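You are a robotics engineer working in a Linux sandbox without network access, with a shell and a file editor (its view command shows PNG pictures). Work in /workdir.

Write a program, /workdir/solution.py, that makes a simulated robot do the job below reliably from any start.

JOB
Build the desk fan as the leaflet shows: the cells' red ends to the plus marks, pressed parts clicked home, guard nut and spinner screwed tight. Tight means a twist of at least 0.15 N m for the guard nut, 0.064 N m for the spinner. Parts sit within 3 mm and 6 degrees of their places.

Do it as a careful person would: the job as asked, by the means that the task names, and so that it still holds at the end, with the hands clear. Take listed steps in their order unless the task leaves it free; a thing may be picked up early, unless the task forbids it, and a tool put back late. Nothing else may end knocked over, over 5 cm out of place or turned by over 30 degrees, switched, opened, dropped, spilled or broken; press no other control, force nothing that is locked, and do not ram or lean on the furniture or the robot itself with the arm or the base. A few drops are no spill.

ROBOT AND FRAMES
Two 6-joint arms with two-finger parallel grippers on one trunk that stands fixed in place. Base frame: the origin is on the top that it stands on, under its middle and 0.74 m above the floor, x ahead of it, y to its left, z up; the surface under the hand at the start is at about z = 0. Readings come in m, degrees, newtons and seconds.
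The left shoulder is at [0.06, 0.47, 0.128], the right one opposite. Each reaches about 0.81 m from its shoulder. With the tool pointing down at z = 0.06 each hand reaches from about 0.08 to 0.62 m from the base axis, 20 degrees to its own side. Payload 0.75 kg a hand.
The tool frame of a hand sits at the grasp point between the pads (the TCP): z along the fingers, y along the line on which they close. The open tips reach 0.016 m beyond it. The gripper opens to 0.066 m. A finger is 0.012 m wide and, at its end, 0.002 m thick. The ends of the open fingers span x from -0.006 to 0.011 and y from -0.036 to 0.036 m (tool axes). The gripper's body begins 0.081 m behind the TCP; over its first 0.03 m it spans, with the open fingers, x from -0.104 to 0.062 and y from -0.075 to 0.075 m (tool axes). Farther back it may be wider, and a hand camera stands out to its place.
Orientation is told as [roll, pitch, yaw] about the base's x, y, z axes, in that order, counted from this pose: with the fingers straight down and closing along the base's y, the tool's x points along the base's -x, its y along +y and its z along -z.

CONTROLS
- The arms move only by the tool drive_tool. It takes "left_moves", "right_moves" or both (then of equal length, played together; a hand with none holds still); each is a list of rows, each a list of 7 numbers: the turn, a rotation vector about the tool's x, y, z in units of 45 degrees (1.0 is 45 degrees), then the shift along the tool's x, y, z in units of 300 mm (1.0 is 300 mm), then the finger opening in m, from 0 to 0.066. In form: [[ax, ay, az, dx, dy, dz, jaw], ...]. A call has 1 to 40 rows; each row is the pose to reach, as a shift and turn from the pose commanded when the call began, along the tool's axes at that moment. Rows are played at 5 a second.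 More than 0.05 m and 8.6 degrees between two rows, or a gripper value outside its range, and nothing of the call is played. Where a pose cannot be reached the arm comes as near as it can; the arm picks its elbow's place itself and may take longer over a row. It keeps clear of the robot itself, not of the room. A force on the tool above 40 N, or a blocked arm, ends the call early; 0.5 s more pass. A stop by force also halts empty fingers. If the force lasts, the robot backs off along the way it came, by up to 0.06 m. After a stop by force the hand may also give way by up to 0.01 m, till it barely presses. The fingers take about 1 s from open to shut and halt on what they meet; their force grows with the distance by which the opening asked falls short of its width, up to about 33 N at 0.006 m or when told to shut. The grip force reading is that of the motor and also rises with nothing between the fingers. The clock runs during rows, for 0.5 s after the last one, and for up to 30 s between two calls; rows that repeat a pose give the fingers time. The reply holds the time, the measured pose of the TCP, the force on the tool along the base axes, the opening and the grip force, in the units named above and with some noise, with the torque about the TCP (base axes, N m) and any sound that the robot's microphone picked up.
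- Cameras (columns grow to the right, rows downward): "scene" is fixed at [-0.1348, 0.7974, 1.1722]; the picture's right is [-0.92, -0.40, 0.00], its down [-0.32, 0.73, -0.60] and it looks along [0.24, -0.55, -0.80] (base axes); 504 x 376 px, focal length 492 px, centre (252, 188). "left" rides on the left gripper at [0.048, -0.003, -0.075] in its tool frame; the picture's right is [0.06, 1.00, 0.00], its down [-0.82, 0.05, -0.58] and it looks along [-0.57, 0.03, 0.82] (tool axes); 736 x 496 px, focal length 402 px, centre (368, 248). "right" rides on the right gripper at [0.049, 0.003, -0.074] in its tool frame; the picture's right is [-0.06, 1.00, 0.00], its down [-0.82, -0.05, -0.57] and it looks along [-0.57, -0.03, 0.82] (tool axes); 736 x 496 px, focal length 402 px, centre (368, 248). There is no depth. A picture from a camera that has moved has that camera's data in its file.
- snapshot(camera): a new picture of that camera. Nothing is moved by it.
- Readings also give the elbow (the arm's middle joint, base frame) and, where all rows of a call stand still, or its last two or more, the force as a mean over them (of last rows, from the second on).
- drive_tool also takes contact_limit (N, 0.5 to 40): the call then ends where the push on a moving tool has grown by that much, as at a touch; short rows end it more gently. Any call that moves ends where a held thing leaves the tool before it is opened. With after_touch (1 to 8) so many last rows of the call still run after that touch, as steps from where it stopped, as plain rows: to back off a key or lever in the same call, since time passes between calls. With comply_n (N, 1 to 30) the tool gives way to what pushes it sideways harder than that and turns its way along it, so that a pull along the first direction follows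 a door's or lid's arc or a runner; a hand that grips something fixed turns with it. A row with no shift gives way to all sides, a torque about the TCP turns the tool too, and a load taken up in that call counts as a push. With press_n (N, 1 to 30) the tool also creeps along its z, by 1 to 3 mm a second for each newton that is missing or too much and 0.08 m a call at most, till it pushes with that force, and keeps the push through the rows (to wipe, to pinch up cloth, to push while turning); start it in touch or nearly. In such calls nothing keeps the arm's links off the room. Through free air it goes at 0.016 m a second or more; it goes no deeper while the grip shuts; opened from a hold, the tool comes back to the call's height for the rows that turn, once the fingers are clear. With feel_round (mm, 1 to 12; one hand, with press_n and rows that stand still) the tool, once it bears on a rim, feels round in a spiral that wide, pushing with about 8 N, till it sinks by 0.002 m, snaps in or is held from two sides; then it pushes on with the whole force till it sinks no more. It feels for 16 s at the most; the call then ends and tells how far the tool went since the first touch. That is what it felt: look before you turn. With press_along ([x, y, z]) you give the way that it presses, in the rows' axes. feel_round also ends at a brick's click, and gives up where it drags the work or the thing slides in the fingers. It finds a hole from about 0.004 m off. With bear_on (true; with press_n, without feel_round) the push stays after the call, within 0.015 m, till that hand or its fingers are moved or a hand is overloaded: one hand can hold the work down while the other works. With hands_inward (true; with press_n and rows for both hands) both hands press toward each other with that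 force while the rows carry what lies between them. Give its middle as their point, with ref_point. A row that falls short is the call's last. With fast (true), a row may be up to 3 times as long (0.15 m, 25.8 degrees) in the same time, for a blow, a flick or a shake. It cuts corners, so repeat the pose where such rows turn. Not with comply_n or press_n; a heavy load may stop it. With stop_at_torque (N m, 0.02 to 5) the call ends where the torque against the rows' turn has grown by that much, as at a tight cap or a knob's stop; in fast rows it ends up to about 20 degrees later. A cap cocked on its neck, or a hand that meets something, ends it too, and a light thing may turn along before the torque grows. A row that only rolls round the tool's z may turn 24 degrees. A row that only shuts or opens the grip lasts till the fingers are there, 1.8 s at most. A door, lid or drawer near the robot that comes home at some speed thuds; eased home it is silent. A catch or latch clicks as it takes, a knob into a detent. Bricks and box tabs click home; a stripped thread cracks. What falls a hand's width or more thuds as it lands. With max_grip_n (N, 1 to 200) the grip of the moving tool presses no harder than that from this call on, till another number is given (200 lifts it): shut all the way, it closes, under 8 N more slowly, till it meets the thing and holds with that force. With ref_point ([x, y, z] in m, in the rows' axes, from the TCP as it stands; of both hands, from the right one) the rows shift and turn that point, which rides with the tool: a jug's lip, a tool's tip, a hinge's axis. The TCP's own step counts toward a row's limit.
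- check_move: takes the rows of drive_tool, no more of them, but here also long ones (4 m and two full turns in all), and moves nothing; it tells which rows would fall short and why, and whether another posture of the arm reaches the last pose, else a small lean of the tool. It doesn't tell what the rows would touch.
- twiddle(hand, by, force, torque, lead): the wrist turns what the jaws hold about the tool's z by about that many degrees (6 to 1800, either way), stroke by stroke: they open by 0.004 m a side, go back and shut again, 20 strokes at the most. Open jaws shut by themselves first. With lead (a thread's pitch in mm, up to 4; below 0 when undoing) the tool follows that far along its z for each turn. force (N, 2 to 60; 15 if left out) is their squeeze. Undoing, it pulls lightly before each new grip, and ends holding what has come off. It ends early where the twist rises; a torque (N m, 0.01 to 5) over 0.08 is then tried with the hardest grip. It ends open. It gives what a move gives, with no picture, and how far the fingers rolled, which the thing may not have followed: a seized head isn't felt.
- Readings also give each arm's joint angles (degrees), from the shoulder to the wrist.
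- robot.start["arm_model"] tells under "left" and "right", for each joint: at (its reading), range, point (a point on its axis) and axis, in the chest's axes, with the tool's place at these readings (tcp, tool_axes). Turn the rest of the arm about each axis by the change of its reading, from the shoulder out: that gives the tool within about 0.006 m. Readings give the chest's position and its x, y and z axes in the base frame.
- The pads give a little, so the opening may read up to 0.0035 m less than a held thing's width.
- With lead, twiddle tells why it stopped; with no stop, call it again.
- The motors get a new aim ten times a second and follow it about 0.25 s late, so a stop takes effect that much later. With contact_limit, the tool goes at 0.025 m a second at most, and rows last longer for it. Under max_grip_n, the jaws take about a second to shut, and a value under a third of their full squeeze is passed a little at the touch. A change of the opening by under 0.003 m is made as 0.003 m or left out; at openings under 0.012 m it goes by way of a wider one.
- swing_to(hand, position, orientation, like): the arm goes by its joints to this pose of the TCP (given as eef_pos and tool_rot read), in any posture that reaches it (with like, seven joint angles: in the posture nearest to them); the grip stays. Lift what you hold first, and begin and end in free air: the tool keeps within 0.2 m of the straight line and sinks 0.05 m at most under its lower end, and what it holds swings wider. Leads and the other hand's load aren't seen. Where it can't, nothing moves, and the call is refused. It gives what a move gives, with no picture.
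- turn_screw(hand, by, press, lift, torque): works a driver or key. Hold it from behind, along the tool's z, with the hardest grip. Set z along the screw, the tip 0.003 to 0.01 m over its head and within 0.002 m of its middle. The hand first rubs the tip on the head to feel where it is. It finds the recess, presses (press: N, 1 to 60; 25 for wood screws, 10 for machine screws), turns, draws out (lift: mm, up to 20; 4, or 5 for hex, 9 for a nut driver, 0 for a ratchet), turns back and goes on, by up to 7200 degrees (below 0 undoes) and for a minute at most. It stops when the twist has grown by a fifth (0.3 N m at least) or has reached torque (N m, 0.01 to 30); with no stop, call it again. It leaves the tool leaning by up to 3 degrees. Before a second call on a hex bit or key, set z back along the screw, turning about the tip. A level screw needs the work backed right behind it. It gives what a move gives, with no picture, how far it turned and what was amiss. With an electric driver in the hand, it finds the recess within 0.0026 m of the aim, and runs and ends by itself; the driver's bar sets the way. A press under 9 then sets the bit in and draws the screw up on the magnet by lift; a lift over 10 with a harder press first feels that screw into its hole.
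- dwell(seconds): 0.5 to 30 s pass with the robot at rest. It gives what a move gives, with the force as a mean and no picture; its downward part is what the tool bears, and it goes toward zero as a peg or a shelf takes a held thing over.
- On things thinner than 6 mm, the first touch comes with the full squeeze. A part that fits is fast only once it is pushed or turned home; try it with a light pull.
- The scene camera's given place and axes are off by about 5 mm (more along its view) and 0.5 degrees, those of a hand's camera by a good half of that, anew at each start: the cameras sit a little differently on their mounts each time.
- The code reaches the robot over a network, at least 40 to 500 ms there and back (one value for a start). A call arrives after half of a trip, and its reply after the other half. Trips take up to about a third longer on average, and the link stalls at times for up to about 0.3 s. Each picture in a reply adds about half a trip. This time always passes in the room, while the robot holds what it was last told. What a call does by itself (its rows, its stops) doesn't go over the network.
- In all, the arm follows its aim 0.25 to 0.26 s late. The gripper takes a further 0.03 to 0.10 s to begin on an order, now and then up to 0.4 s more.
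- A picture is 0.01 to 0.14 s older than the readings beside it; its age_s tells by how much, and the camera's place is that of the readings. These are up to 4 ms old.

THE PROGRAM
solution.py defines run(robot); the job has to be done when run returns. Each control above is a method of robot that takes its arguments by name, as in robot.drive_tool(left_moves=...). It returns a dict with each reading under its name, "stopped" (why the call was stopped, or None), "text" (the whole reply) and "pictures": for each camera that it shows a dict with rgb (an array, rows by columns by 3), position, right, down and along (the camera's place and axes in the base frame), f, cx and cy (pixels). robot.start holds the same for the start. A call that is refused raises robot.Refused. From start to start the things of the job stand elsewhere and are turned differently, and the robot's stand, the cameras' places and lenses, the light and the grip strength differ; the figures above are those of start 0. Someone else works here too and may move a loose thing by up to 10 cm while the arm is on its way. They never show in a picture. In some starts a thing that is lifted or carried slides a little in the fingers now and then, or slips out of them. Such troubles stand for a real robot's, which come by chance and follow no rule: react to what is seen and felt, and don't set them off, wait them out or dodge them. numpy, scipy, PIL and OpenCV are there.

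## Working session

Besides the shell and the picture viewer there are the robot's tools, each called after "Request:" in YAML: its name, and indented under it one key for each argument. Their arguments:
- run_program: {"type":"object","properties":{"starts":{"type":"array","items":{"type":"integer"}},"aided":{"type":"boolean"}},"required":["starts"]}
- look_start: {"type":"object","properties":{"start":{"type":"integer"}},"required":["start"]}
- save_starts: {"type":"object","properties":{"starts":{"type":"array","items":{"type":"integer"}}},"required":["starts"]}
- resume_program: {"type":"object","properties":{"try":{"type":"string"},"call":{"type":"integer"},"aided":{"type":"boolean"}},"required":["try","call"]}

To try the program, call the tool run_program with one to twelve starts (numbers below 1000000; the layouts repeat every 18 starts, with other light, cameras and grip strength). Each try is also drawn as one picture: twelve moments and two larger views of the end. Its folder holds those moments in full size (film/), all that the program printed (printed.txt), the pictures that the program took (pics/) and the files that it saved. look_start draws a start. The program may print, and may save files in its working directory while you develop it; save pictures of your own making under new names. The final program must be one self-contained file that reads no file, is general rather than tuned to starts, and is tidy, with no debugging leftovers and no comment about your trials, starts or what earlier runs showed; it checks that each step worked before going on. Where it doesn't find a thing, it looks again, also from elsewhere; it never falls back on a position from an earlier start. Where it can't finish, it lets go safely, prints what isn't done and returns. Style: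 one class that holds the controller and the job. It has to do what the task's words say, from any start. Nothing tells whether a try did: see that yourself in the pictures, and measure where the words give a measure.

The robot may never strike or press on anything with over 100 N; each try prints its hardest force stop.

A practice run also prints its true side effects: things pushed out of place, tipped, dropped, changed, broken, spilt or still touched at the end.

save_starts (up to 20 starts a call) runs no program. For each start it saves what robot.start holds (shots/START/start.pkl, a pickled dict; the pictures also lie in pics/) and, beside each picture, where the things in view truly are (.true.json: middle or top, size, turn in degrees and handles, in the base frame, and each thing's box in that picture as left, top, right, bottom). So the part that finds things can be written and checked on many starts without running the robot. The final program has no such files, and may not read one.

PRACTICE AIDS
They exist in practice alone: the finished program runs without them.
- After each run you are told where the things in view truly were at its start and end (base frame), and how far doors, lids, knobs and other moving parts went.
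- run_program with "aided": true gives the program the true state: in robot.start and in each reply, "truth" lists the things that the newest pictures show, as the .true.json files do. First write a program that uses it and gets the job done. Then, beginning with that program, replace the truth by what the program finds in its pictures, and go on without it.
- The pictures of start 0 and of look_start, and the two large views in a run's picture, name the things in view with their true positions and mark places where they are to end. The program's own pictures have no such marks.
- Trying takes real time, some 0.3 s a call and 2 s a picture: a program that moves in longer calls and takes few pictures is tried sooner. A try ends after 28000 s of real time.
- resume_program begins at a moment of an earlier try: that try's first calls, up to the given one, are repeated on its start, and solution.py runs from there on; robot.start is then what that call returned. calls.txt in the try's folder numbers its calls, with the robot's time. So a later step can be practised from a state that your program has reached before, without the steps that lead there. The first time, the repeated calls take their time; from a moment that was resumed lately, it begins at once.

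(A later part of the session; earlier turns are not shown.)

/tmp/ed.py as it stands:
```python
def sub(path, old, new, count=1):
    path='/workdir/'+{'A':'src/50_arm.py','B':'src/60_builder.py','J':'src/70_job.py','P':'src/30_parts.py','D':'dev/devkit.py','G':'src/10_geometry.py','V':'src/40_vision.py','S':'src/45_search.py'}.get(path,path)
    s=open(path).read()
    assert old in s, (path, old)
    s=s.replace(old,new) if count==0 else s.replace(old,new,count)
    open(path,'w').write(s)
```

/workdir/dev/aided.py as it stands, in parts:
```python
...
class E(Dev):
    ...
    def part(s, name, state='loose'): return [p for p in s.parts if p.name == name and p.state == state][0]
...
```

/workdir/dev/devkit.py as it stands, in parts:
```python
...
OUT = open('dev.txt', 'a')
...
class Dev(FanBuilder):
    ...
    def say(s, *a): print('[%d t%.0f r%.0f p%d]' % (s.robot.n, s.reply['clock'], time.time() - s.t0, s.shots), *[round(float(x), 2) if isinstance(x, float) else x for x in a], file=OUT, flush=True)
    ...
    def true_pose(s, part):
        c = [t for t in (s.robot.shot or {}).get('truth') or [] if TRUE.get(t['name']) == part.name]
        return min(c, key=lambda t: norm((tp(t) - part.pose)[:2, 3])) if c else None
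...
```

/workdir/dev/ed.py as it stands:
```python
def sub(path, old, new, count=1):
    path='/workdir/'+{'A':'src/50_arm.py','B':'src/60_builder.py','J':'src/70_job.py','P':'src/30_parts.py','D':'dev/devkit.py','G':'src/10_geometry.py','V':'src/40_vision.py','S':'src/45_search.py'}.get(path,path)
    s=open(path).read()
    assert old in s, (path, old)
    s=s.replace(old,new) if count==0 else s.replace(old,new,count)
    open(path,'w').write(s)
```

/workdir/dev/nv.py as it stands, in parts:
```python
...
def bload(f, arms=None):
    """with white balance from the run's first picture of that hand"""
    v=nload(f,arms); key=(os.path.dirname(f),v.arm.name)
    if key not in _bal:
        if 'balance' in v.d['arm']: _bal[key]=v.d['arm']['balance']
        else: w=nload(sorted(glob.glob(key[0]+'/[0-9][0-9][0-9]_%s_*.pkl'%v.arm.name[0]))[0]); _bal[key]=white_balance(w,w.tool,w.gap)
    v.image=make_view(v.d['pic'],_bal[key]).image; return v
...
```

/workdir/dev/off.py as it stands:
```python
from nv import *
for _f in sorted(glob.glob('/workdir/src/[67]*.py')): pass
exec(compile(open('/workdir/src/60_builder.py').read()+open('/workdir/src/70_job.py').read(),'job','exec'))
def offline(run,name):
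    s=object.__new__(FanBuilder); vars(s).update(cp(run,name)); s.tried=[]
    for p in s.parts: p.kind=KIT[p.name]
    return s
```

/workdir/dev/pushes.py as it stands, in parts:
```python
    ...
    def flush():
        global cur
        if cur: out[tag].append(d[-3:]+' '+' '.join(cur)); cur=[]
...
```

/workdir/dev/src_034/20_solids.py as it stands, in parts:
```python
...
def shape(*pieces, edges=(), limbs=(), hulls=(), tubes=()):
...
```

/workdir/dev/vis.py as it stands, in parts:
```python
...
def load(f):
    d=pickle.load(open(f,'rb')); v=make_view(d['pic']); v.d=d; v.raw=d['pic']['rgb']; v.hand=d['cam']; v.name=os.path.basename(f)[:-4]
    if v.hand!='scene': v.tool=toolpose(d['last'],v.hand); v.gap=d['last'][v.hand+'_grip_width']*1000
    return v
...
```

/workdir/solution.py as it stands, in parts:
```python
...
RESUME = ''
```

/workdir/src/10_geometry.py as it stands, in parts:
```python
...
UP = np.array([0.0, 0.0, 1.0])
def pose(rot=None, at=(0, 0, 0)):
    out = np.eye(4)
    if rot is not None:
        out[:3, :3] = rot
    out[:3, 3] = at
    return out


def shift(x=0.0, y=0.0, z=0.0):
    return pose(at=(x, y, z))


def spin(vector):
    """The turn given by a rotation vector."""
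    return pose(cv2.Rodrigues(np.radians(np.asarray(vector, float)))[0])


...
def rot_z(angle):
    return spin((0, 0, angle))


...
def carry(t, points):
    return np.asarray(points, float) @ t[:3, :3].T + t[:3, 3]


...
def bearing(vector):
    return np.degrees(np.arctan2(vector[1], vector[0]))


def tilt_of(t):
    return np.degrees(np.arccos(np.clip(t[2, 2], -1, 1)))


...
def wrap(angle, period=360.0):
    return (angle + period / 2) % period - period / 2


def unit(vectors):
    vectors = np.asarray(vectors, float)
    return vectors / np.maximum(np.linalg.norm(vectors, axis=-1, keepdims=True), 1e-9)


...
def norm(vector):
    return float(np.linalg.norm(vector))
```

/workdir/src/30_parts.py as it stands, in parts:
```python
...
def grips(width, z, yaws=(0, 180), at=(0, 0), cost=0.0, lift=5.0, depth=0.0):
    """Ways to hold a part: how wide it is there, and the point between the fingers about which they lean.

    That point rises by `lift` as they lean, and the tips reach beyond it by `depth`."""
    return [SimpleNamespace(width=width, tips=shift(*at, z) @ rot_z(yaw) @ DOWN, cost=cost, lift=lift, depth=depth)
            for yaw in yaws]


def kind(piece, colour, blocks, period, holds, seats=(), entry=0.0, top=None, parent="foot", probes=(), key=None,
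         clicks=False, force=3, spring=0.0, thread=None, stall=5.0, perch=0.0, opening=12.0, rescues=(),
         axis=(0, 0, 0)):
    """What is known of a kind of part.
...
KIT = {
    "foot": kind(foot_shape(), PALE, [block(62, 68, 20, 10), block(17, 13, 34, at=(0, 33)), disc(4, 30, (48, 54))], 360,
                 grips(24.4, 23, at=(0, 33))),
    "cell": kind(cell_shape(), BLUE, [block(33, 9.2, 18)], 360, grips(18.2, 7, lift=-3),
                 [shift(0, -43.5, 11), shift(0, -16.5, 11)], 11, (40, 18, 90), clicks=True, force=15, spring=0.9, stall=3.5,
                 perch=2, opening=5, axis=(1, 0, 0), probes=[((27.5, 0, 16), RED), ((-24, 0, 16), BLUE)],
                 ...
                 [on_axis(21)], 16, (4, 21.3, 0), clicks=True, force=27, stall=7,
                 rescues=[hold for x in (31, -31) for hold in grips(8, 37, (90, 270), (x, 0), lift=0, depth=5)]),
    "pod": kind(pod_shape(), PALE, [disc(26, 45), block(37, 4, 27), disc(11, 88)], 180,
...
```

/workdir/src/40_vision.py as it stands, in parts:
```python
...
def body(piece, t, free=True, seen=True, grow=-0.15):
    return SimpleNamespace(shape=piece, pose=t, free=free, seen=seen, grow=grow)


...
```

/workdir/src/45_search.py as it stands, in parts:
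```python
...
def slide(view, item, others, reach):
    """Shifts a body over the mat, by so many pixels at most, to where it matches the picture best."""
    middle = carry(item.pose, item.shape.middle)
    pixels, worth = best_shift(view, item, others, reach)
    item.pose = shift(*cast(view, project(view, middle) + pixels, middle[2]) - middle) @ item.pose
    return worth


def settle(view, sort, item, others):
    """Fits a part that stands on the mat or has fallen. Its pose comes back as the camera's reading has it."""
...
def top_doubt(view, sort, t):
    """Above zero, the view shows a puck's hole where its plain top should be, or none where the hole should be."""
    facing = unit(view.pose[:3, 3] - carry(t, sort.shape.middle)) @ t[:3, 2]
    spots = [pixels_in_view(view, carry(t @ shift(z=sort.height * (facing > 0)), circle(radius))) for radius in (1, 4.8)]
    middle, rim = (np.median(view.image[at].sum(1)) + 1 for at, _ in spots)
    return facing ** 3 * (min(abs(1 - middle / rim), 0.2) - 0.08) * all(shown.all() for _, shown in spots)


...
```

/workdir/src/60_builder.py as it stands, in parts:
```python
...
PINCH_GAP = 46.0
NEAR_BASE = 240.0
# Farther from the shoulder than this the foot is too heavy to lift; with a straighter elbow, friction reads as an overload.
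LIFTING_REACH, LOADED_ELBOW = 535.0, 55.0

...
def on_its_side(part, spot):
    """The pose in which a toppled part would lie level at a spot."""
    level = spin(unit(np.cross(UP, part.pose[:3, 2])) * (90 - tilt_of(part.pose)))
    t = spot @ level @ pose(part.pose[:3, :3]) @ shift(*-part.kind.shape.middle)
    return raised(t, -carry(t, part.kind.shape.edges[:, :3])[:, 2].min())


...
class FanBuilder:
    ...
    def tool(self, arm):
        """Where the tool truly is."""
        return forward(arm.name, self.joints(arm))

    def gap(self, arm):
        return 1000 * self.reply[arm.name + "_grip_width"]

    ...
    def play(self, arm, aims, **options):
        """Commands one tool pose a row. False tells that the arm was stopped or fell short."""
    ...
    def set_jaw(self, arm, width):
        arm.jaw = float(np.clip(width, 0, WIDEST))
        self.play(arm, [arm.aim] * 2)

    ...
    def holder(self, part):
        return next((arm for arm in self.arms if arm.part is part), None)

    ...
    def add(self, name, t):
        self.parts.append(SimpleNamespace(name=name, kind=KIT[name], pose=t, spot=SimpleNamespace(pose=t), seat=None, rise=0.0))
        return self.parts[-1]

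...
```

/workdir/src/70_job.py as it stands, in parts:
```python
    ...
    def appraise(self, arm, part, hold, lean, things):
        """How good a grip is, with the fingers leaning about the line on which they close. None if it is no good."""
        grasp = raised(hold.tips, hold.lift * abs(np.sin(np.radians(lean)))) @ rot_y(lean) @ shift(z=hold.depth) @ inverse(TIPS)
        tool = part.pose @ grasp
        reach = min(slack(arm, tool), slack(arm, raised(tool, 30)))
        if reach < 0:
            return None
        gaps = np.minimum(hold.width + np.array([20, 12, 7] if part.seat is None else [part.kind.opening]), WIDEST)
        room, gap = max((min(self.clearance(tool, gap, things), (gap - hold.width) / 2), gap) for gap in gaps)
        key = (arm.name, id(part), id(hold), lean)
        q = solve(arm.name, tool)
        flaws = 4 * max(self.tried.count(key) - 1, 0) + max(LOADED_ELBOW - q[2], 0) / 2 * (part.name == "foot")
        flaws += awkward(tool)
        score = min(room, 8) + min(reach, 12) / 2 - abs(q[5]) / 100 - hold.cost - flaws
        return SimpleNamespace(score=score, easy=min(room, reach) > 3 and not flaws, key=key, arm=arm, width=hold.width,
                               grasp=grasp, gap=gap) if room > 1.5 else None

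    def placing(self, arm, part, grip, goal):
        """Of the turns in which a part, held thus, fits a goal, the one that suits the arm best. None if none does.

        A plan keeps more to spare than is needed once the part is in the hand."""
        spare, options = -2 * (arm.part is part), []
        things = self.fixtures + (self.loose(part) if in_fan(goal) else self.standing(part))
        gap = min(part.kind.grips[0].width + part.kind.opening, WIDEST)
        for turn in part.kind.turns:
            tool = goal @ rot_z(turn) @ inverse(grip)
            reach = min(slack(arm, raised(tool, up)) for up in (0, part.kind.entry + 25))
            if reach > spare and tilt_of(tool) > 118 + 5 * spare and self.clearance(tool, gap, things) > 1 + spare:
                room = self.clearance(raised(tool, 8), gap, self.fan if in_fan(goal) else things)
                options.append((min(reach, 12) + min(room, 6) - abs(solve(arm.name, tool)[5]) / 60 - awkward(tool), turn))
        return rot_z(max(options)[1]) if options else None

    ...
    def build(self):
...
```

```bash
cd /workdir; cat src/50_arm.py
```

```text
# ---------------------------------------------------------------- arms
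# Joints: waist, shoulder, elbow, forearm roll, wrist pitch, wrist roll.

SHOULDERS = {"left": np.array([60.0, 470.0, 128.0]), "right": np.array([60.0, -470.0, 128.0])}
UPPER_ARM, FOREARM, WRIST, KINK = 305.85, 300.0, 199.8, 11.22
JOINT_ENDS = np.array([[-174, -103, 16, -174, 3, -174], [174, 69, 177, 174, 125, 174]])
JOINT_RANGE = np.array([[-170, -98, 26, -70, 18, -165], [170, 66, 170, 70, 122, 165]])
LEVEL_RANGE = np.array([[-170, -98, 26, -150, 30, -165], [170, 66, 170, 150, 115, 165]])
STIFFNESS = np.array([43, 265, 227, 10.4, 37, 10.4])  # N m per radian
# Degrees by which the joints sag and have play, and what a metre of the wrist's reach adds to that.
SAG = np.array([(0, 0.11, -0.35, 0, 0, 0), (0, -3.14, 0, 0, 0, 0)])
PLAY = np.array([(0.14, 0.53, 0.43, 0.13, 0.25, 0.2), (0, 1.4, 0, 0, 0, 0)])
FOOT_WEIGHT = 5.3
STILL = np.array([0.015, 0.02, 0.03, 0.04, 0.04, 0.15])
LAZY = np.array([0, 0, 1.5, 0.5, 0, 0.4])
WIDEST = 66.0
FINGER_GREY = np.array([0.97, 1.0, 0.92])

# Balls (x, y, z, radius) that fill a shut finger and the rest of the hand, in the tool's frame.
FINGER_BALLS = np.array([(-1, 1, 16, 1.2), (7, 1, 16, 1.2), (-2.5, 3, 9, 2.5), (7.5, 3, 9, 2.5), (-4, 5.5, -1, 4.5),
                         (8, 5.5, -1, 4.5), (-7, 9, -14, 6.5), (9, 9, -14, 6.5), (-10, 13, -31, 9.5),
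                         (10, 13, -31, 9.5), (-12, 15, -55, 15), (17, 15, -55, 15)])
HAND_BALLS = np.array([(0, -55, -103, 24), (0, -20, -103, 24), (0, 20, -103, 24), (0, 55, -103, 24), (42, 0, -92, 24),
                       (42, 0, -125, 26), (-45, 0, -115, 30), (-80, 0, -118, 30), (0, 0, -145, 45), (0, 0, -200, 45)])


def joint_frames(hand, q):
    """For each joint a frame on its axis, and last the tool's frame."""
    frames = [shift(*SHOULDERS[hand]) @ rot_z(q[0])]
    for link in (rot_y(q[1] + KINK), shift(z=UPPER_ARM) @ rot_y(q[2] - KINK), shift(z=FOREARM) @ rot_z(q[3]),
                 rot_y(q[4]), rot_z(q[5]), shift(z=WRIST)):
        frames.append(frames[-1] @ link)
    return frames


def forward(hand, q):
    return joint_frames(hand, q)[-1]


def joint_twists(hand, q, frame):
    """How a frame that rides on the tool moves, in its own axes, per degree of each joint."""
    return np.column_stack([adjoint(inverse(frame) @ at)[:, 3 + axis]
                            for at, axis in zip(joint_frames(hand, q), (2, 1, 1, 2, 1, 2))])


def solve(hand, tool):
    """The joints that give the tool this pose; a pose beyond reach gets a straight arm."""
    wrist = carry(tool, (0, 0, -WRIST)) - SHOULDERS[hand]
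    bend = np.arccos(np.clip((wrist @ wrist - UPPER_ARM ** 2 - FOREARM ** 2) / (2 * UPPER_ARM * FOREARM), -1, 1))
    lift = (np.arctan2(np.hypot(*wrist[:2]), wrist[2])
            - np.arctan2(FOREARM * np.sin(bend), UPPER_ARM + FOREARM * np.cos(bend)))
    rest = inverse(rot_z(bearing(wrist)) @ rot_y(np.degrees(lift + bend))) @ tool
    return np.r_[bearing(wrist), np.degrees(lift) - KINK, np.degrees(bend) + KINK, bearing(rest[:2, 2]),
                 tilt_of(rest), bearing((-rest[2, 0], rest[2, 1]))]


def from_base(arm, t):
    return norm(t[:2, 3] - SHOULDERS[arm.name][:2])


def slack(arm, tool, limits=JOINT_RANGE):
    """By how many degrees the nearest joint stays within its range; below zero the pose is out of reach.

    The elbow's degrees count less: the straighter it is, the more of its friction reads as a force."""
    q = solve(arm.name, tool) - arm.offsets[:6]
    return min(((q - limits[0]) / (1, 1, 3, 1, 1, 1)).min(), (limits[1] - q).min(), (from_base(arm, tool) - 100) / 4)


def levers(arm, q):
    """The torque on each joint, in N m, per N with which the finger tips bear down."""
    return -joint_twists(arm.name, q, shift(*(forward(arm.name, q) @ TIPS)[:3, 3]))[2] * np.degrees(1) / 1000


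def loaded(arm):
    return arm.part is not None and arm.part.name == "foot"


def dead_band(arm, q):
    """The middle and half the width of the range of commands over which friction holds the joints at q."""
    reach = (1, from_base(arm, joint_frames(arm.name, q)[4]) / 1000)
    load = np.degrees(levers(arm, q) * FOOT_WEIGHT / STIFFNESS) if loaded(arm) else 0
    return q - arm.offsets[:6] + reach @ SAG + arm.sag - load, reach @ PLAY


def aimed(arm, goal, q, movers):
    """The joints q, with the movers so changed that the finger tips, or the part that they hold, lie as at the goal.

    Two movers leave the height as it comes."""
    q, frame, count = q.copy(), arm.grip if arm.part else TIPS, len(movers)
    for _ in range(2):
        at = shift(*(forward(arm.name, q) @ frame)[:3, 3])
        slopes = joint_twists(arm.name, q, at)[:count, movers]
        q[movers] += np.linalg.solve(slopes.T @ slopes + 0.2 * np.eye(count), slopes.T @ (goal @ frame - at)[:count, 3])
    return q


def straight(hand, start, end, count):
    """Joints along the tool's straight way from one pose to another."""
    turn = turn_of(inverse(start) @ end)
    return [solve(hand, pose((start @ spin(k * turn))[:3, :3], start[:3, 3] + k * (end[:3, 3] - start[:3, 3])))
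            for k in np.linspace(0, 1, count + 1)]


def paced(hand, path, speed):
    """The path's points for one row after the other: about `speed` mm apart, and easing in and out."""
    path = np.array(path)
    steps = np.abs(np.diff(path, axis=0))
    tools = [forward(hand, q) for q in path]
    moves = np.array([twist_of(inverse(a) @ b) for a, b in zip(tools, tools[1:])])
    cost = np.maximum(np.linalg.norm(moves[:, :3], axis=1) / speed,
                      np.maximum(np.linalg.norm(moves[:, 3:], axis=1), steps.max(1)) / 7.5)
    marks = np.r_[0, np.cumsum(cost + 1e-6)]
    count = int(np.ceil(marks[-1])) + (2 if marks[-1] > 2 else 0)
    rates = np.minimum(np.minimum(np.arange(1, count + 1), np.arange(count, 0, -1)) / 3, 1)
    return [np.array([np.interp(m, marks, joint) for joint in path.T]) for m in np.cumsum(rates) / rates.sum() * marks[-1]]


def hand_balls(gap):
    finger = FINGER_BALLS + (0, gap / 2, 0, 0)
    return np.vstack([finger, finger * (1, -1, 1, 1), HAND_BALLS])


def finger_corners(gap, side, z):
    """The corners of a finger's cross-section at a place along the tool."""
    middle, share = TIPS[0, 3], (TIPS[2, 3] - z) / 46
    return rectangle(middle - 5 - 16.1 * share, middle + 5 + 9.5 * share,
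                     side * (gap / 2 + 4.5 * share), side * (gap / 2 + 1.8 + 19.8 * share), z)


def fingers_shape(gap):
    fingers = [solid(finger_corners(gap, s, TIPS[2, 3]) + finger_corners(gap, s, -29), DARK) for s in (1, -1)]
    both = trimmed(shape(*fingers), lambda x, y, z: z > -19)
    both.edges[:, 12] = 0
    return both


def finger_mask(view, tool, gap):
    """The pixels that the fingers hide."""
    mask = np.zeros(view.image.shape[:2], np.uint8)
    for s in (1, -1):
        root = [c for z in (-43, -70) for c in rectangle(-26, 32, s * (gap / 2 + 5), s * (gap / 2 + 27), z)]
        for corners in (finger_corners(gap, s, TIPS[2, 3]) + finger_corners(gap, s, -43), finger_corners(gap, s, -32) + root):
            pixels = np.clip(project(view, carry(tool, corners)), -5000, 5000)
            cv2.fillConvexPoly(mask, cv2.convexHull(np.round(pixels).astype(np.int32)), 1)
    return cv2.dilate(mask, np.ones((9, 9)))


def white_balance(view, tool, gap):
    """The gains that take the camera's colour cast away, going by the grey of the fingers."""
    colour = np.median(view.image[cv2.erode(finger_mask(view, tool, gap), np.ones((41, 41))) > 0], axis=0)
    return FINGER_GREY * colour[1] / colour


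# ---------------------------------------------------------------- calibration
# The joints read a little off and the cameras sit a little off. Both are constant, so they follow
# from sightings of things that stand still on the mat, and of the fingers.

OFFSET_SIGMAS = np.r_[1.5, 1.0, 1.0, 3.5, 3.5, 3.5, 4, 4, 4, 0.35, 0.35, 0.35]
SIGHT_SIGMAS = np.array([0.35, 0.35, 0.35, 0.08, 0.08, 0.08])


def sighting(samples, noise=SIGHT_SIGMAS):
    """What the view tells of the body's pose as seen from the camera.

    Its `spot` is to stand for the body's place on the mat; it stays None for the fingers."""
    view, item = samples.view, samples.body
    gaps, weights = misfit(samples, 0.8)
    slopes = sensitivities(samples)[0] * np.sqrt(weights / 2.5)[:, None]
    known, pull = slopes.T @ slopes, slopes.T @ (gaps * np.sqrt(weights / 2.5))
    relative = inverse(view.pose) @ item.pose
    size_error = (0.3 + 3 * ramp(relative[2, 3], 220, 300)) / np.ptp(samples.pixels, axis=0).max()
    blur = noise + (0, 0, size_error * relative[2, 3], 0, 0, 0)
    spread = adjoint(inverse(relative)) * blur
    soften = np.linalg.inv(np.eye(6) + known @ spread @ spread.T)
    return SimpleNamespace(arm=view.arm, joints=view.joints, relative=relative, known=soften @ known, pull=soften @ pull,
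                           spot=None)


def camera_of(arm, joints):
    return forward(arm.name, joints + arm.offsets[:6]) @ arm.mount @ from_twist(arm.offsets[6:])


def calibrate(arms, sightings):
    """Sets the arms' offsets and the spots' poses so that they explain the sightings."""
    spots = list({id(s.spot): s.spot for s in sightings if s.spot is not None}.values())
    start = {id(node): 12 * k for k, node in enumerate(arms)}
    start.update({id(spot): 12 * len(arms) + 6 * k for k, spot in enumerate(spots)})
    size = 12 * len(arms) + 6 * len(spots)
    for tolerance in (3000, 300, 60, 20, 20):
        matrix, vector = np.zeros((size, size)), np.zeros(size)

        def add(index, slopes, known, pull):
            matrix[np.ix_(index, index)] += slopes.T @ known @ slopes
            vector[index] += slopes.T @ pull

        for arm in arms:
            add(start[id(arm)] + np.arange(12), np.eye(12), np.diag(OFFSET_SIGMAS ** -2), -arm.offsets / OFFSET_SIGMAS ** 2)
        for spot in spots:
            firm = np.array([100, 100, 0.3, 0.1, 0.1, 30]) ** -2.0
            upright = twist_of(inverse(spot.pose) @ shift(*spot.pose[:2, 3]) @ rot_z(yaw_of(spot.pose)))
            add(start[id(spot)] + np.arange(6), np.eye(6), np.diag(firm), firm * upright)
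        for s in sightings:
            joints, camera = s.joints + s.arm.offsets[:6], camera_of(s.arm, s.joints)
            index = start[id(s.arm)] + np.arange(12)
            slopes = -np.c_[joint_twists(s.arm.name, joints, camera @ s.relative), adjoint(inverse(s.relative))]
            if s.spot is None:
                where, slopes[:, :6] = forward(s.arm.name, joints), 0
            else:
                where, index, slopes = s.spot.pose, np.r_[index, start[id(s.spot)] + np.arange(6)], np.c_[slopes, np.eye(6)]
            miss = twist_of(inverse(camera @ s.relative) @ where)
            s.misfit = miss @ s.known @ miss
            trust = 1 / (1 + s.misfit / tolerance)
            add(index, slopes, trust * s.known, trust * (s.pull - s.known @ miss))
        doubt = np.linalg.inv(matrix)
        change = doubt @ vector
        for arm in arms:
            own = slice(start[id(arm)], start[id(arm)] + 12)
            arm.offsets, arm.doubt = arm.offsets + change[own], doubt[own, own]
        for spot in spots:
            spot.pose = spot.pose @ from_twist(change[start[id(spot)]:][:6])
```

```bash
cd /workdir/dev; cat > t91.py <<'E'
from off import *
res={}
for run in sorted(glob.glob('/workdir/runs/03[234]_start*')):
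    for f in sorted(glob.glob(run+'/[0-9][0-9][0-9]_*.pkl')):
        tag=os.path.basename(f)[6:-4]
        name=tag[:-1]
        if name not in('knob','spinner','clip'): continue
        d=pickle.load(open(f,'rb'))
        if d['held']: continue
        P=[p for p in d['parts'] if p[0]==name and p[1]=='loose' and p[3] is None]
        if not P: continue
        v=bload(f); t=min(P,key=lambda p:norm((p[2]-v.tool)[:2,3]))[2]
        if norm((t-v.tool)[:3,3])>130: continue
        sort=KIT[name]; item=body(sort.shape,t); slide(v,item,[],40); found=settle(v,sort,item,[])
        if not found.good: continue
        res.setdefault(name,[]).append((top_doubt(v,sort,found.pose),os.path.basename(run)[4:],v.name[:3]))
for k,r in res.items():
    r.sort(reverse=True); print(k,len(r),[('%.3f'%a,b,c) for a,b,c in r[:6]],'median %.3f'%np.median([a for a,_,_ in r]))
E
time OMP_NUM_THREADS=1 python t91.py 2>&1 | cut -c1-400
```

```text
knob 50 [('-0.030', 'start348', '050'), ('-0.035', 'start324', '045'), ('-0.038', 'start327', '049'), ('-0.040', 'start331', '064'), ('-0.042', 'start328', '050'), ('-0.044', 'start338', '050')] median -0.058
spinner 50 [('-0.024', 'start342', '093'), ('-0.039', 'start330', '105'), ('-0.040', 'start338', '098'), ('-0.047', 'start350', '118'), ('-0.047', 'start324', '093'), ('-0.047', 'start328', '097')] median -0.065
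clip 107 [('-0.023', 'start296', '137'), ('-0.031', 'start348', '121'), ('-0.033', 'start338', '146'), ('-0.033', 'start342', '126'), ('-0.036', 'start324', '124'), ('-0.038', 'start298', '125')] median -0.061
real	0m32.473s
user	0m31.022s
sys	0m1.271s
```

```bash
cd /workdir/dev; cat > e.py <<'E'
from ed import sub
sub('J','''        if reach < 0:
            return None
        gaps =''','''        if reach < 0 or tilt_of(tool) < MOST_SLANTED:
            return None
        gaps =''')
sub('J','tilt_of(tool) > 118 + 5 * spare','tilt_of(tool) > MOST_SLANTED + 5 * spare')
sub('B','NEAR_BASE = 240.0\n','NEAR_BASE = 240.0\nMOST_SLANTED = 118.0\n')
sub('B','''    level = spin(unit(np.cross(UP, part.pose[:3, 2])) * (90 - tilt_of(part.pose)))
    t = spot @ level @ pose(part.pose[:3, :3]) @ shift(*-part.kind.shape.middle)
''','''    level = spin(unit(np.cross(UP, part.pose[:3, 2])) * (90 - tilt_of(part.pose))) @ pose(part.pose[:3, :3])
    t = spot @ level @ rot_z(wrap(bearing(level[2, :2]), 90)) @ shift(*-part.kind.shape.middle)
''')
sub('P','grips(8, 37, (90, 270), (x, 0), lift=0, depth=5)','grips(8, 37, (90, 270), (x, 0), 2, lift=0, depth=5)')
E
python e.py; grep -n "def wrap" -A4 ../src/10_geometry.py; grep -n "def bearing" -A3 ../src/10_geometry.py
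cat > x_slip.py <<'E'
class Slip(Dev):
    rng = None; due = None
    def take(s, part, goals):
        had = s.holder(part); arm = super().take(part, goals)
        if s.rng is None: s.rng = np.random.default_rng(int(abs(s.parts[0].pose[0, 3] + s.arms[0].offsets[0]) * 1000)); s.gone = set()
        key = (part.name, s.tag)
        if arm and not had and key not in s.gone:
            s.gone.add(key)
            if s.rng.uniform() < ODDS.get(part.name, 0.3): s.due = s.rng.uniform(0.1, 0.9)
        return arm
    def follow(s, arm, path, rest=2, free=True):
        if s.due is not None and arm.part and len(path) > 8:
            k = max(int(len(path) * s.due), 1); s.due = None
            super().follow(arm, path[:k], 1, free); part, arm.part = arm.part, None
            at = s.tool(arm) @ arm.grip
            s.set_jaw(arm, s.gap(arm) + 8); s.play(arm, [arm.aim] * 3); s.set_jaw(arm, 0); arm.part = part
            s.say('DROPPED', part.name, at[:3, 3].round()); path = path[k:]
        return super().follow(arm, path, rest, free)
    def search(s):
        try: super().search()
        finally:
            p = s.parts[-1]; t = s.true_pose(p)
            s.say('FOUND', p.name, carry(p.pose, p.kind.shape.middle).round(), 'tilt %.0f' % tilt_of(p.pose), t and (t['centre'], t['tilt']))
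ODDS = dict(foot=0.1, cell=0.4, lid=0.3, knob=0.5, yoke=0.7, pod=0.7, spinner=0.7, clip=0.5)
def run(robot):
    s = Slip(robot, RESUME)
    try: s.build()
    except Exception: traceback.print_exc(file=OUT); OUT.flush(); raise
    finally: s.say('END', s.steps[:1], 'cpu', time.process_time()); pickle.dump(s.robot.log, open('log.pkl', 'wb'))
E
OMP_NUM_THREADS=1 timeout 500 python t90.py yoke,pod 2>&1 | cut -c1-200; ./build.sh dev "" x_slip.py
```

```text
102:def wrap(angle, period=360.0):
103-    return (angle + period / 2) % period - period / 2
104-
105-
106-def unit(vectors):
78:def bearing(vector):
79-    return np.degrees(np.arctan2(vector[1], vector[0]))
80-
81-
035_start360 pod 90 tilt 90  right w52 lean 50 slant 41 y -0.09 gap 66 score 8.7 True q [ -15.  -17.  161.   57.   51. -139.] 12s
035_start361 pod 118 tilt 118 LAY right w52 lean 100 slant 18 y -0.00 gap 66 score 11.3 True q [ 65.  -6. 138. -23.  40.  72.] 13s
035_start361 pod 118 tilt 90  right w52 lean 50 slant 40 y -0.00 gap 66 score 9.3 True q [ 27.   5. 136.  58.  49.  55.] 13s
035_start361 yoke 90 tilt 89  right w22 lean 50 slant 39 y -0.01 gap 42 score 11.9 True q [ 40.  17. 114. -56.  39. -82.] 8s
035_start362 yoke 108 tilt 108 LAY right w8 lean 100 slant 8 y 0.01 gap 28 score 11.5 True q [ 69.  20. 102.   4.  51. -23.] 10s
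035_start362 yoke 108 tilt 90  right w8 lean 50 slant 40 y -0.00 gap 28 score 10.1 True q [ 80.  49.  62.  -6. 108.  -8.] 10s
035_start363 yoke 116 tilt 115 LAY right w8 lean 100 slant 24 y -0.31 gap 28 score 8.0 False q [ 83.  18. 109. -25.  36.   5.] 10s
035_start363 yoke 116 tilt 90  right w8 lean 40 slant 50 y 0.00 gap 15 score 4.8 True q [ 85.  42.  81. -35.  94. 141.] 10s
035_start364 pod 90 tilt 99  right w52 lean 50 slant 50 y 0.15 gap 64 score 5.8 False q [ 36.  53.  57.  52.  77. -94.] 15s
035_start364 yoke 0 tilt 0  right w22 lean 0 slant 0 y -0.00 gap 42 score 13.4 True q [63. 38. 66. -0. 76. 63.] 9s
035_start366 pod 90 tilt 89  right w52 lean 50 slant 40 y -0.03 gap 66 score 9.0 True q [  47.   12.  124.   66.   28. -101.] 14s
2539 solution.py
```

Request:
run_program:
  starts: [367,368,369,372,374,378,383]
  aided: true

```text
start 367: the program ran to its end; ended at 1404 s after 664 calls; force stops 0; side effects: df pod is still touched; picture: runs/036_start367/film.png
truly, at the start (base frame, m): weighted foot middle [0.338, 0.08, 0.017], turned 80.0 degrees; back guard middle [0.415, 0.255, 0.022], turned -90.0 degrees; three-blade propeller middle [0.345, 0.481, 0.01], turned 77.0 degrees; front guard middle [0.398, -0.116, 0.021], turned -98.0 degrees; long cell middle [0.255, 0.205, 0.013], turned -90.0 degrees; long cell middle [0.147, 0.071, 0.009], turned -97.0 degrees; battery lid middle [0.242, 0.289, 0.009], turned -171.0 degrees; speed knob middle [0.216, 0.12, 0.007], turned -179.0 degrees; yoke middle [0.287, -0.285, 0.029], turned 104.0 degrees; motor pod middle [0.203, -0.303, 0.044], turned -82.0 degrees; guard nut middle [0.359, -0.307, 0.006], turned 106.0 degrees; spinner middle [0.556, -0.281, 0.008], turned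 78.0 degrees; rim clip middle [0.239, -0.429, 0.007], turned 38.0 degrees; rim clip middle [0.336, -0.248, 0.007], turned 42.0 degrees; centre cap middle [0.211, 0.013, 0.005], turned -84.0 degrees; long cell rest middle [0.275, 0.205, 0.004], turned -90.0 degrees
truly, at the end (base frame, m): weighted foot middle [0.249, 0.041, 0.017], turned 179.0 degrees; back guard middle [0.415, 0.255, 0.022], turned -90.0 degrees; three-blade propeller middle [0.345, 0.481, 0.01], turned 77.0 degrees; front guard middle [0.398, -0.116, 0.021], turned -98.0 degrees; battery lid middle [0.249, 0.071, 0.024], turned 179.0 degrees; speed knob middle [0.2, -0.013, 0.029], turned 160.0 degrees; yoke middle [0.248, 0.008, 0.05], turned -1.0 degrees; motor pod middle [0.151, -0.329, 0.185], turned -62.0 degrees; guard nut middle [0.359, -0.307, 0.006], turned 106.0 degrees; spinner middle [0.556, -0.281, 0.008], turned 78.0 degrees; rim clip middle [0.239, -0.429, 0.007], turned 38.0 degrees; rim clip middle [0.336, -0.248, 0.007], turned 42.0 degrees; centre cap middle [0.13, -0.077, 0.005], turned -84.0 degrees; speed wheel middle [0.31, 0.65, 0.006], turned -90.0 degrees; long cell rest middle [0.275, 0.205, 0.004], turned -90.0 degrees; yoke rest middle [0.275, -0.065, 0.006], turned -90.0 degrees
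Trouble with placing the foot: the foot slipped out of the fingers.
Trouble with fitting the cell: the cell is not where it was.
Trouble with fitting the cell: the cell does not go in.
Trouble with fitting the second cell: the cell slipped out of the fingers.
Trouble with fitting the yoke: the yoke slipped out of the fingers.
Trouble with fitting the pod: the pod slipped out of the fingers.
Trouble with fitting the pod: not found: pod.
Trouble with fitting the pod: the fingers have not got hold of the pod.
Trouble with fitting the pod: the pod is not seen in the hand.
Trouble with fitting the pod: there is no place to set the pod down.
Trouble with fitting the pod: there is no place to set the pod down.
Trouble with fitting the pod: there is no place to set the pod down.
Trouble with fitting the pod: there is no place to set the pod down.
Not done: fitting the pod, fitting the back guard, fitting the nut, fitting the propeller, fitting the spinner, fitting the front guard, fitting the clip, fitting the second clip, fitting the cap.

start 368: the program ran to its end; ended at 2401 s after 1251 calls; force stops 0; side effects: none; picture: runs/036_start368/film.png
truly, at the start (base frame, m): weighted foot middle [0.373, 0.076, 0.017], turned -4.0 degrees; back guard middle [0.415, 0.255, 0.022], turned -90.0 degrees; three-blade propeller middle [0.373, 0.47, 0.01], turned -154.0 degrees; front guard middle [0.397, -0.116, 0.021], turned 94.0 degrees; long cell middle [0.239, -0.007, 0.009], turned -170.0 degrees; long cell middle [0.096, 0.349, 0.009], turned 115.0 degrees; battery lid middle [0.219, 0.306, 0.009], turned -38.0 degrees; speed knob middle [0.253, 0.404, 0.007], turned -64.0 degrees; yoke middle [0.097, -0.217, 0.029], turned -6.0 degrees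; motor pod middle [0.499, -0.337, 0.044], turned -109.0 degrees; guard nut middle [0.17, -0.169, 0.006], turned 176.0 degrees; spinner middle [0.429, -0.243, 0.008], turned -82.0 degrees; rim clip middle [0.342, -0.38, 0.007], turned -129.0 degrees; rim clip middle [0.359, -0.238, 0.007], turned 120.0 degrees; centre cap middle [0.104, 0.011, 0.005], turned 165.0 degrees; yoke rest middle [0.275, -0.065, 0.006], turned -90.0 degrees
truly, at the end (base frame, m): weighted foot middle [0.25, 0.03, 0.017], turned 179.0 degrees; back guard middle [0.25, -0.003, 0.114], turned 179.0 degrees; three-blade propeller middle [0.249, -0.007, 0.119], turned 179.0 degrees; front guard middle [0.25, -0.003, 0.145], turned -1.0 degrees; battery lid middle [0.251, 0.06, 0.024], turned -1.0 degrees; speed knob middle [0.201, -0.023, 0.029], turned -124.0 degrees; yoke middle [0.25, -0.003, 0.05], turned -1.0 degrees; guard nut middle [0.25, -0.003, 0.101], turned 165.0 degrees; rim clip middle [0.173, -0.001, 0.135], turned -101.0 degrees; centre cap middle [0.25, -0.003, 0.165], turned 152.0 degrees; scent cap middle [0.365, 0.615, 0.007], turned -90.0 degrees; speed wheel middle [0.31, 0.65, 0.006], turned -90.0 degrees; long cell rest middle [0.275, 0.206, 0.004], turned -90.0 degrees; back grille middle [0.445, 0.63, 0.015], turned -90.0 degrees; short cell middle [0.32, 0.725, 0.013], turned -90.0 degrees; short cell rest middle [0.32, 0.725, 0.004], turned 0.0 degrees
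Trouble with fitting the lid: the lid slipped out of the fingers.
Trouble with fitting the yoke: the yoke slipped out of the fingers.
Trouble with fitting the spinner: the spinner slipped out of the fingers.
Trouble with fitting the second clip: the clip slipped out of the fingers.
Trouble with fitting the second clip: the clip is not where it was.
Trouble with fitting the second clip: the clip is not where it was.
The fan is built.

start 369: the program ran to its end; ended at 990 s after 539 calls; force stops 4, the hardest at 58 N; side effects: none; picture: runs/036_start369/film.png
truly, at the start (base frame, m): weighted foot middle [0.365, 0.026, 0.017], turned -98.0 degrees; back guard middle [0.465, 0.205, 0.022], turned -90.0 degrees; three-blade propeller middle [0.561, 0.434, 0.01], turned 77.0 degrees; front guard middle [0.437, -0.183, 0.021], turned -92.0 degrees; long cell middle [0.299, 0.409, 0.009], turned 176.0 degrees; long cell middle [0.351, 0.261, 0.009], turned 179.0 degrees; battery lid middle [0.217, 0.074, 0.009], turned 4.0 degrees; speed knob middle [0.224, 0.145, 0.007], turned 136.0 degrees; yoke middle [0.224, -0.126, 0.029], turned -4.0 degrees; motor pod middle [0.376, -0.458, 0.044], turned -30.0 degrees; guard nut middle [0.536, -0.329, 0.006], turned 59.0 degrees; spinner middle [0.307, -0.192, 0.008], turned -138.0 degrees; rim clip middle [0.302, -0.323, 0.007], turned -129.0 degrees; rim clip middle [0.49, -0.053, 0.007], turned 107.0 degrees; centre cap middle [0.444, -0.328, 0.005], turned -131.0 degrees; long cell rest middle [0.325, 0.155, 0.004], turned -90.0 degrees
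truly, at the end (base frame, m): weighted foot middle [0.235, 0.038, 0.017], turned 180.0 degrees; back guard middle [0.321, 0.206, 0.024], turned -100.0 degrees; three-blade propeller middle [0.561, 0.434, 0.01], turned 77.0 degrees; front guard middle [0.437, -0.183, 0.021], turned -92.0 degrees; battery lid middle [0.235, 0.068, 0.024], turned -1.0 degrees; speed knob middle [0.186, -0.016, 0.029], turned 118.0 degrees; yoke middle [0.234, 0.005, 0.05], turned 0.0 degrees; motor pod middle [0.234, 0.005, 0.092], turned 0.0 degrees; guard nut middle [0.536, -0.329, 0.006], turned 59.0 degrees; spinner middle [0.307, -0.192, 0.008], turned -138.0 degrees; rim clip middle [0.302, -0.323, 0.007], turned -129.0 degrees; rim clip middle [0.49, -0.053, 0.007], turned 107.0 degrees; centre cap middle [0.444, -0.328, 0.005], turned -131.0 degrees; scent pad middle [0.36, 0.53, 0.005], turned -90.0 degrees; speed wheel middle [0.36, 0.6, 0.006], turned -90.0 degrees; scent cap middle [0.415, 0.565, 0.007], turned -90.0 degrees
Trouble with fitting the second cell: the cell slipped out of the fingers.
Trouble with fitting the pod: the pod slipped out of the fingers.
Trouble with fitting the back guard: the back guard slipped out of the fingers at its place.
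Trouble with fitting the back guard: the back guard is not in its place.
Trouble with fitting the back guard: the back guard is not where it was.
Trouble with fitting the back guard: the left arm was held up on its way.
Trouble with fitting the back guard: the left arm was held up on its way.
Trouble with fitting the back guard: the back guard is not where it was.
Trouble with fitting the back guard: the left arm was held up on its way.
Trouble with fitting the back guard: the left arm was held up on its way.
Not done: fitting the back guard, fitting the nut, fitting the propeller, fitting the spinner, fitting the front guard, fitting the clip, fitting the second clip, fitting the cap.

start 372: the program ran to its end; ended at 4124 s after 1708 calls; force stops 0; side effects: none; picture: runs/036_start372/film.png
truly, at the start (base frame, m): weighted foot middle [0.392, 0.068, 0.017], turned -88.0 degrees; back guard middle [0.415, 0.255, 0.022], turned -90.0 degrees; three-blade propeller middle [0.513, 0.429, 0.01], turned 55.0 degrees; front guard middle [0.515, -0.272, 0.021], turned -166.0 degrees; long cell middle [0.28, 0.452, 0.009], turned -4.0 degrees; battery lid middle [0.285, 0.336, 0.009], turned 92.0 degrees; yoke middle [0.197, -0.063, 0.029], turned 173.0 degrees; motor pod middle [0.217, 0.026, 0.044], turned 177.0 degrees; guard nut middle [0.316, -0.407, 0.006], turned 94.0 degrees; spinner middle [0.369, -0.261, 0.008], turned -124.0 degrees; centre cap middle [0.361, -0.155, 0.005], turned -56.0 degrees; long cell rest middle [0.275, 0.205, 0.004], turned -90.0 degrees; yoke rest middle [0.275, -0.065, 0.006], turned -90.0 degrees; desk fan leaflet middle [0.589, 0.07, 0.133], turned -90.0 degrees
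truly, at the end (base frame, m): weighted foot middle [0.238, 0.038, 0.017], turned 180.0 degrees; back guard middle [0.238, 0.005, 0.114], turned 0.0 degrees; three-blade propeller middle [0.234, 0.007, 0.119], turned 62.0 degrees; front guard middle [0.404, -0.158, 0.021], turned -95.0 degrees; battery lid middle [0.238, 0.068, 0.024], turned 180.0 degrees; speed knob middle [0.19, -0.016, 0.029], turned -61.0 degrees; motor pod middle [0.238, 0.005, 0.092], turned 0.0 degrees; guard nut middle [0.238, 0.005, 0.101], turned 107.0 degrees; spinner middle [0.238, 0.005, 0.137], turned -25.0 degrees; centre cap middle [0.361, -0.155, 0.005], turned -56.0 degrees; scent pad middle [0.31, 0.58, 0.005], turned -90.0 degrees; scent cap middle [0.365, 0.615, 0.007], turned -90.0 degrees; long cell rest middle [0.275, 0.205, 0.004], turned -90.0 degrees; back grille middle [0.445, 0.63, 0.015], turned -90.0 degrees
Trouble with placing the foot: the pod slipped out of the fingers.
Trouble with placing the foot: the cell has moved.
Trouble with fitting the second cell: the cell slipped out of the fingers.
Trouble with fitting the second cell: the cell slipped out of the fingers.
Trouble with fitting the knob: the knob is not where it was.
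Trouble with fitting the pod: the pod slipped out of the fingers.
Trouble with fitting the pod: the pod lies on its side.
Trouble with fitting the back guard: the back guard slipped out of the fingers at its place.
Trouble with fitting the back guard: the back guard is not in its place.
Trouble with fitting the spinner: the spinner slipped out of the fingers.
Trouble with fitting the front guard: the front guard slipped out of the fingers.
Trouble with fitting the front guard: not found: front guard.
Trouble with fitting the front guard: not found: front guard.
Trouble with fitting the front guard: not found: front guard.
Trouble with fitting the front guard: not found: front guard.
Trouble with fitting the front guard: not found: front guard.
Trouble with fitting the front guard: not found: front guard.
Trouble with fitting the front guard: not found: front guard.
Not done: fitting the front guard, fitting the clip, fitting the second clip, fitting the cap.

start 374: the program ran to its end; ended at 794 s after 438 calls; force stops 0; side effects: none; picture: runs/036_start374/film.png
truly, at the start (base frame, m): weighted foot middle [0.274, 0.082, 0.017], turned -83.0 degrees; back guard middle [0.315, 0.255, 0.022], turned -90.0 degrees; three-blade propeller middle [0.378, 0.482, 0.01], turned 99.0 degrees; front guard middle [0.315, -0.115, 0.021], turned -90.0 degrees; long cell middle [0.203, 0.215, 0.013], turned -77.0 degrees; long cell middle [0.196, -0.14, 0.009], turned 27.0 degrees; battery lid middle [0.248, 0.437, 0.009], turned 82.0 degrees; speed knob middle [0.081, 0.273, 0.007], turned -122.0 degrees; yoke middle [0.074, 0.134, 0.029], turned -171.0 degrees; motor pod middle [0.085, -0.119, 0.044], turned -54.0 degrees; guard nut middle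 [0.186, -0.22, 0.006], turned -116.0 degrees; spinner middle [0.167, 0.024, 0.008], turned 27.0 degrees; rim clip middle [0.209, -0.364, 0.007], turned 129.0 degrees; centre cap middle [0.303, -0.304, 0.005], turned 126.0 degrees; desk fan leaflet middle [0.49, 0.074, 0.133], turned -90.0 degrees; yoke rest middle [0.175, -0.065, 0.006], turned -90.0 degrees
truly, at the end (base frame, m): weighted foot middle [0.224, 0.046, 0.017], turned 180.0 degrees; back guard middle [0.279, 0.297, 0.022], turned -91.0 degrees; three-blade propeller middle [0.378, 0.482, 0.01], turned 99.0 degrees; front guard middle [0.32, -0.117, 0.021], turned -90.0 degrees; battery lid middle [0.224, 0.076, 0.024], turned 180.0 degrees; speed knob middle [0.176, -0.008, 0.029], turned -122.0 degrees; yoke middle [0.224, 0.013, 0.05], turned 180.0 degrees; motor pod middle [0.251, -0.064, 0.026], turned 102.0 degrees; guard nut middle [0.186, -0.22, 0.006], turned -116.0 degrees; spinner middle [0.133, -0.182, 0.008], turned 17.0 degrees; rim clip middle [0.209, -0.364, 0.007], turned 129.0 degrees; rim clip middle [0.414, -0.226, 0.007], turned -71.0 degrees; centre cap middle [0.303, -0.304, 0.005], turned 126.0 degrees; scent cap middle [0.265, 0.615, 0.007], turned -90.0 degrees; back grille middle [0.345, 0.63, 0.015], turned -90.0 degrees; speed wheel middle [0.21, 0.65, 0.006], turned -90.0 degrees
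Trouble with fitting the cell: the cell slipped out of the fingers.
Trouble with fitting the yoke: the yoke slipped out of the fingers.
Trouble with fitting the yoke: the yoke lies on its side.
Trouble with fitting the pod: the pod slipped out of the fingers.
Trouble with fitting the pod: the pod cannot be moved.
Trouble with fitting the pod: the pod cannot be moved.
Trouble with fitting the pod: the pod cannot be moved.
Trouble with fitting the pod: the pod cannot be moved.
Trouble with fitting the pod: the pod cannot be moved.
Trouble with fitting the pod: the pod cannot be moved.
Trouble with fitting the pod: the pod cannot be moved.
Not done: fitting the pod, fitting the back guard, fitting the nut, fitting the propeller, fitting the spinner, fitting the front guard, fitting the clip, fitting the second clip, fitting the cap.

start 378: the program ran to its end; ended at 2871 s after 1355 calls; force stops 3, the hardest at 40 N; side effects: none; picture: runs/036_start378/film.png
truly, at the start (base frame, m): weighted foot middle [0.365, 0.078, 0.017], turned -88.0 degrees; back guard middle [0.401, 0.257, 0.022], turned -91.0 degrees; three-blade propeller middle [0.319, 0.436, 0.01], turned 154.0 degrees; front guard middle [0.393, -0.106, 0.021], turned -86.0 degrees; long cell middle [0.202, 0.291, 0.009], turned 166.0 degrees; long cell middle [0.135, 0.03, 0.009], turned 43.0 degrees; battery lid middle [0.15, 0.124, 0.009], turned 155.0 degrees; speed knob middle [0.216, 0.338, 0.007], turned 164.0 degrees; yoke middle [0.155, -0.051, 0.029], turned -52.0 degrees; motor pod middle [0.208, -0.362, 0.044], turned 18.0 degrees; guard nut middle [0.131, -0.199, 0.006], turned -144.0 degrees; spinner middle [0.121, -0.275, 0.008], turned 92.0 degrees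; rim clip middle [0.246, -0.142, 0.007], turned 133.0 degrees; rim clip middle [0.465, 0.015, 0.007], turned 144.0 degrees; centre cap middle [0.42, -0.284, 0.005], turned 126.0 degrees; yoke rest middle [0.275, -0.065, 0.006], turned -90.0 degrees
truly, at the end (base frame, m): weighted foot middle [0.271, 0.033, 0.017], turned 180.0 degrees; back guard middle [0.271, 0.0, 0.114], turned 179.0 degrees; three-blade propeller middle [0.271, -0.004, 0.119], turned 180.0 degrees; front guard middle [0.271, -0.001, 0.145], turned 179.0 degrees; battery lid middle [0.271, 0.063, 0.024], turned 180.0 degrees; speed knob middle [0.223, -0.021, 0.029], turned 140.0 degrees; yoke middle [0.271, 0.0, 0.05], turned 0.0 degrees; motor pod middle [0.271, 0.0, 0.092], turned 0.0 degrees; guard nut middle [0.271, 0.0, 0.101], turned 170.0 degrees; spinner middle [0.271, 0.0, 0.137], turned 72.0 degrees; rim clip middle [0.194, 0.001, 0.135], turned 132.0 degrees; rim clip middle [0.348, -0.002, 0.135], turned -180.0 degrees; centre cap middle [0.271, -0.001, 0.165], turned 145.0 degrees; scent pad middle [0.31, 0.58, 0.005], turned -90.0 degrees; long cell rest middle [0.275, 0.206, 0.004], turned -90.0 degrees; yoke rest middle [0.275, -0.065, 0.006], turned -90.0 degrees
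Trouble with fitting the cell: the cell slipped out of the fingers.
Trouble with fitting the knob: the knob slipped out of the fingers.
Trouble with fitting the spinner: the spinner slipped out of the fingers.
Trouble with fitting the spinner: the spinner is not where it was.
Trouble with fitting the spinner: the spinner is not where it was.
Trouble with fitting the clip: the clip slipped out of the fingers.
Trouble with fitting the clip: the clip is not where it was.
Trouble with fitting the clip: the right hand does not get to its place.
Trouble with fitting the clip: the clip lies on its side.
Trouble with fitting the clip: the clip is not where it was.
Trouble with fitting the second clip: the clip slipped out of the fingers.
Trouble with fitting the cap: the cap is not where it was.
Trouble with fitting the cap: the cap slipped out of the fingers.
The fan is built.

start 383: the program ran to its end; ended at 970 s after 482 calls; force stops 0; side effects: none; picture: runs/036_start383/film.png
truly, at the start (base frame, m): weighted foot middle [0.15, 0.071, 0.017], turned 6.0 degrees; back guard middle [0.406, 0.25, 0.022], turned -89.0 degrees; three-blade propeller middle [0.326, 0.472, 0.01], turned 87.0 degrees; front guard middle [0.415, -0.115, 0.021], turned -90.0 degrees; long cell middle [0.213, 0.499, 0.009], turned -108.0 degrees; long cell middle [0.181, 0.234, 0.009], turned -121.0 degrees; battery lid middle [0.426, 0.077, 0.009], turned -105.0 degrees; speed knob middle [0.233, 0.382, 0.007], turned -114.0 degrees; yoke middle [0.317, 0.072, 0.029], turned 4.0 degrees; motor pod middle [0.335, -0.258, 0.044], turned -101.0 degrees; guard nut middle [0.599, -0.236, 0.006], turned -115.0 degrees; spinner middle [0.287, -0.392, 0.008],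 turned 151.0 degrees; rim clip middle [0.324, -0.344, 0.007], turned 96.0 degrees; rim clip middle [0.549, -0.228, 0.007], turned -178.0 degrees; centre cap middle [0.387, -0.427, 0.005], turned -112.0 degrees; desk fan leaflet middle [0.589, 0.07, 0.133], turned -90.0 degrees
truly, at the end (base frame, m): weighted foot middle [0.233, 0.04, 0.017], turned -180.0 degrees; back guard middle [0.406, 0.25, 0.022], turned -89.0 degrees; three-blade propeller middle [0.326, 0.472, 0.01], turned 87.0 degrees; front guard middle [0.415, -0.115, 0.021], turned -90.0 degrees; yoke middle [0.174, -0.078, 0.029], turned 5.0 degrees; motor pod middle [0.335, -0.258, 0.044], turned -101.0 degrees; guard nut middle [0.599, -0.236, 0.006], turned -115.0 degrees; spinner middle [0.287, -0.392, 0.008], turned 151.0 degrees; rim clip middle [0.324, -0.344, 0.007], turned 96.0 degrees; centre cap middle [0.387, -0.427, 0.005], turned -112.0 degrees; scent pad middle [0.31, 0.58, 0.005], turned -90.0 degrees; scent cap middle [0.365, 0.615, 0.007], turned -90.0 degrees; speed wheel middle [0.31, 0.65, 0.006], turned -90.0 degrees; long cell rest middle [0.275, 0.205, 0.004], turned -90.0 degrees; back grille middle [0.445, 0.63, 0.015], turned -90.0 degrees; handle cover middle [0.43, 0.725, 0.01], turned -93.0 degrees
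Trouble with placing the foot: the yoke slipped out of the fingers.
Trouble with fitting the cell: the cell slipped out of the fingers.
Trouble with fitting the knob: the knob slipped out of the fingers.
Trouble with fitting the knob: the knob is not where it was.
Trouble with fitting the knob: the fingers have not got hold of the knob.
Trouble with fitting the knob: the knob is not where it was.
Trouble with fitting the knob: the knob is not where it was.
Trouble with fitting the knob: the knob cannot be moved.
Trouble with fitting the knob: the knob cannot be moved.
Trouble with fitting the knob: the knob cannot be moved.
Not done: fitting the knob, fitting the yoke, fitting the pod, fitting the back guard, fitting the nut, fitting the propeller, fitting the spinner, fitting the front guard, fitting the clip, fitting the second clip, fitting the cap.
```

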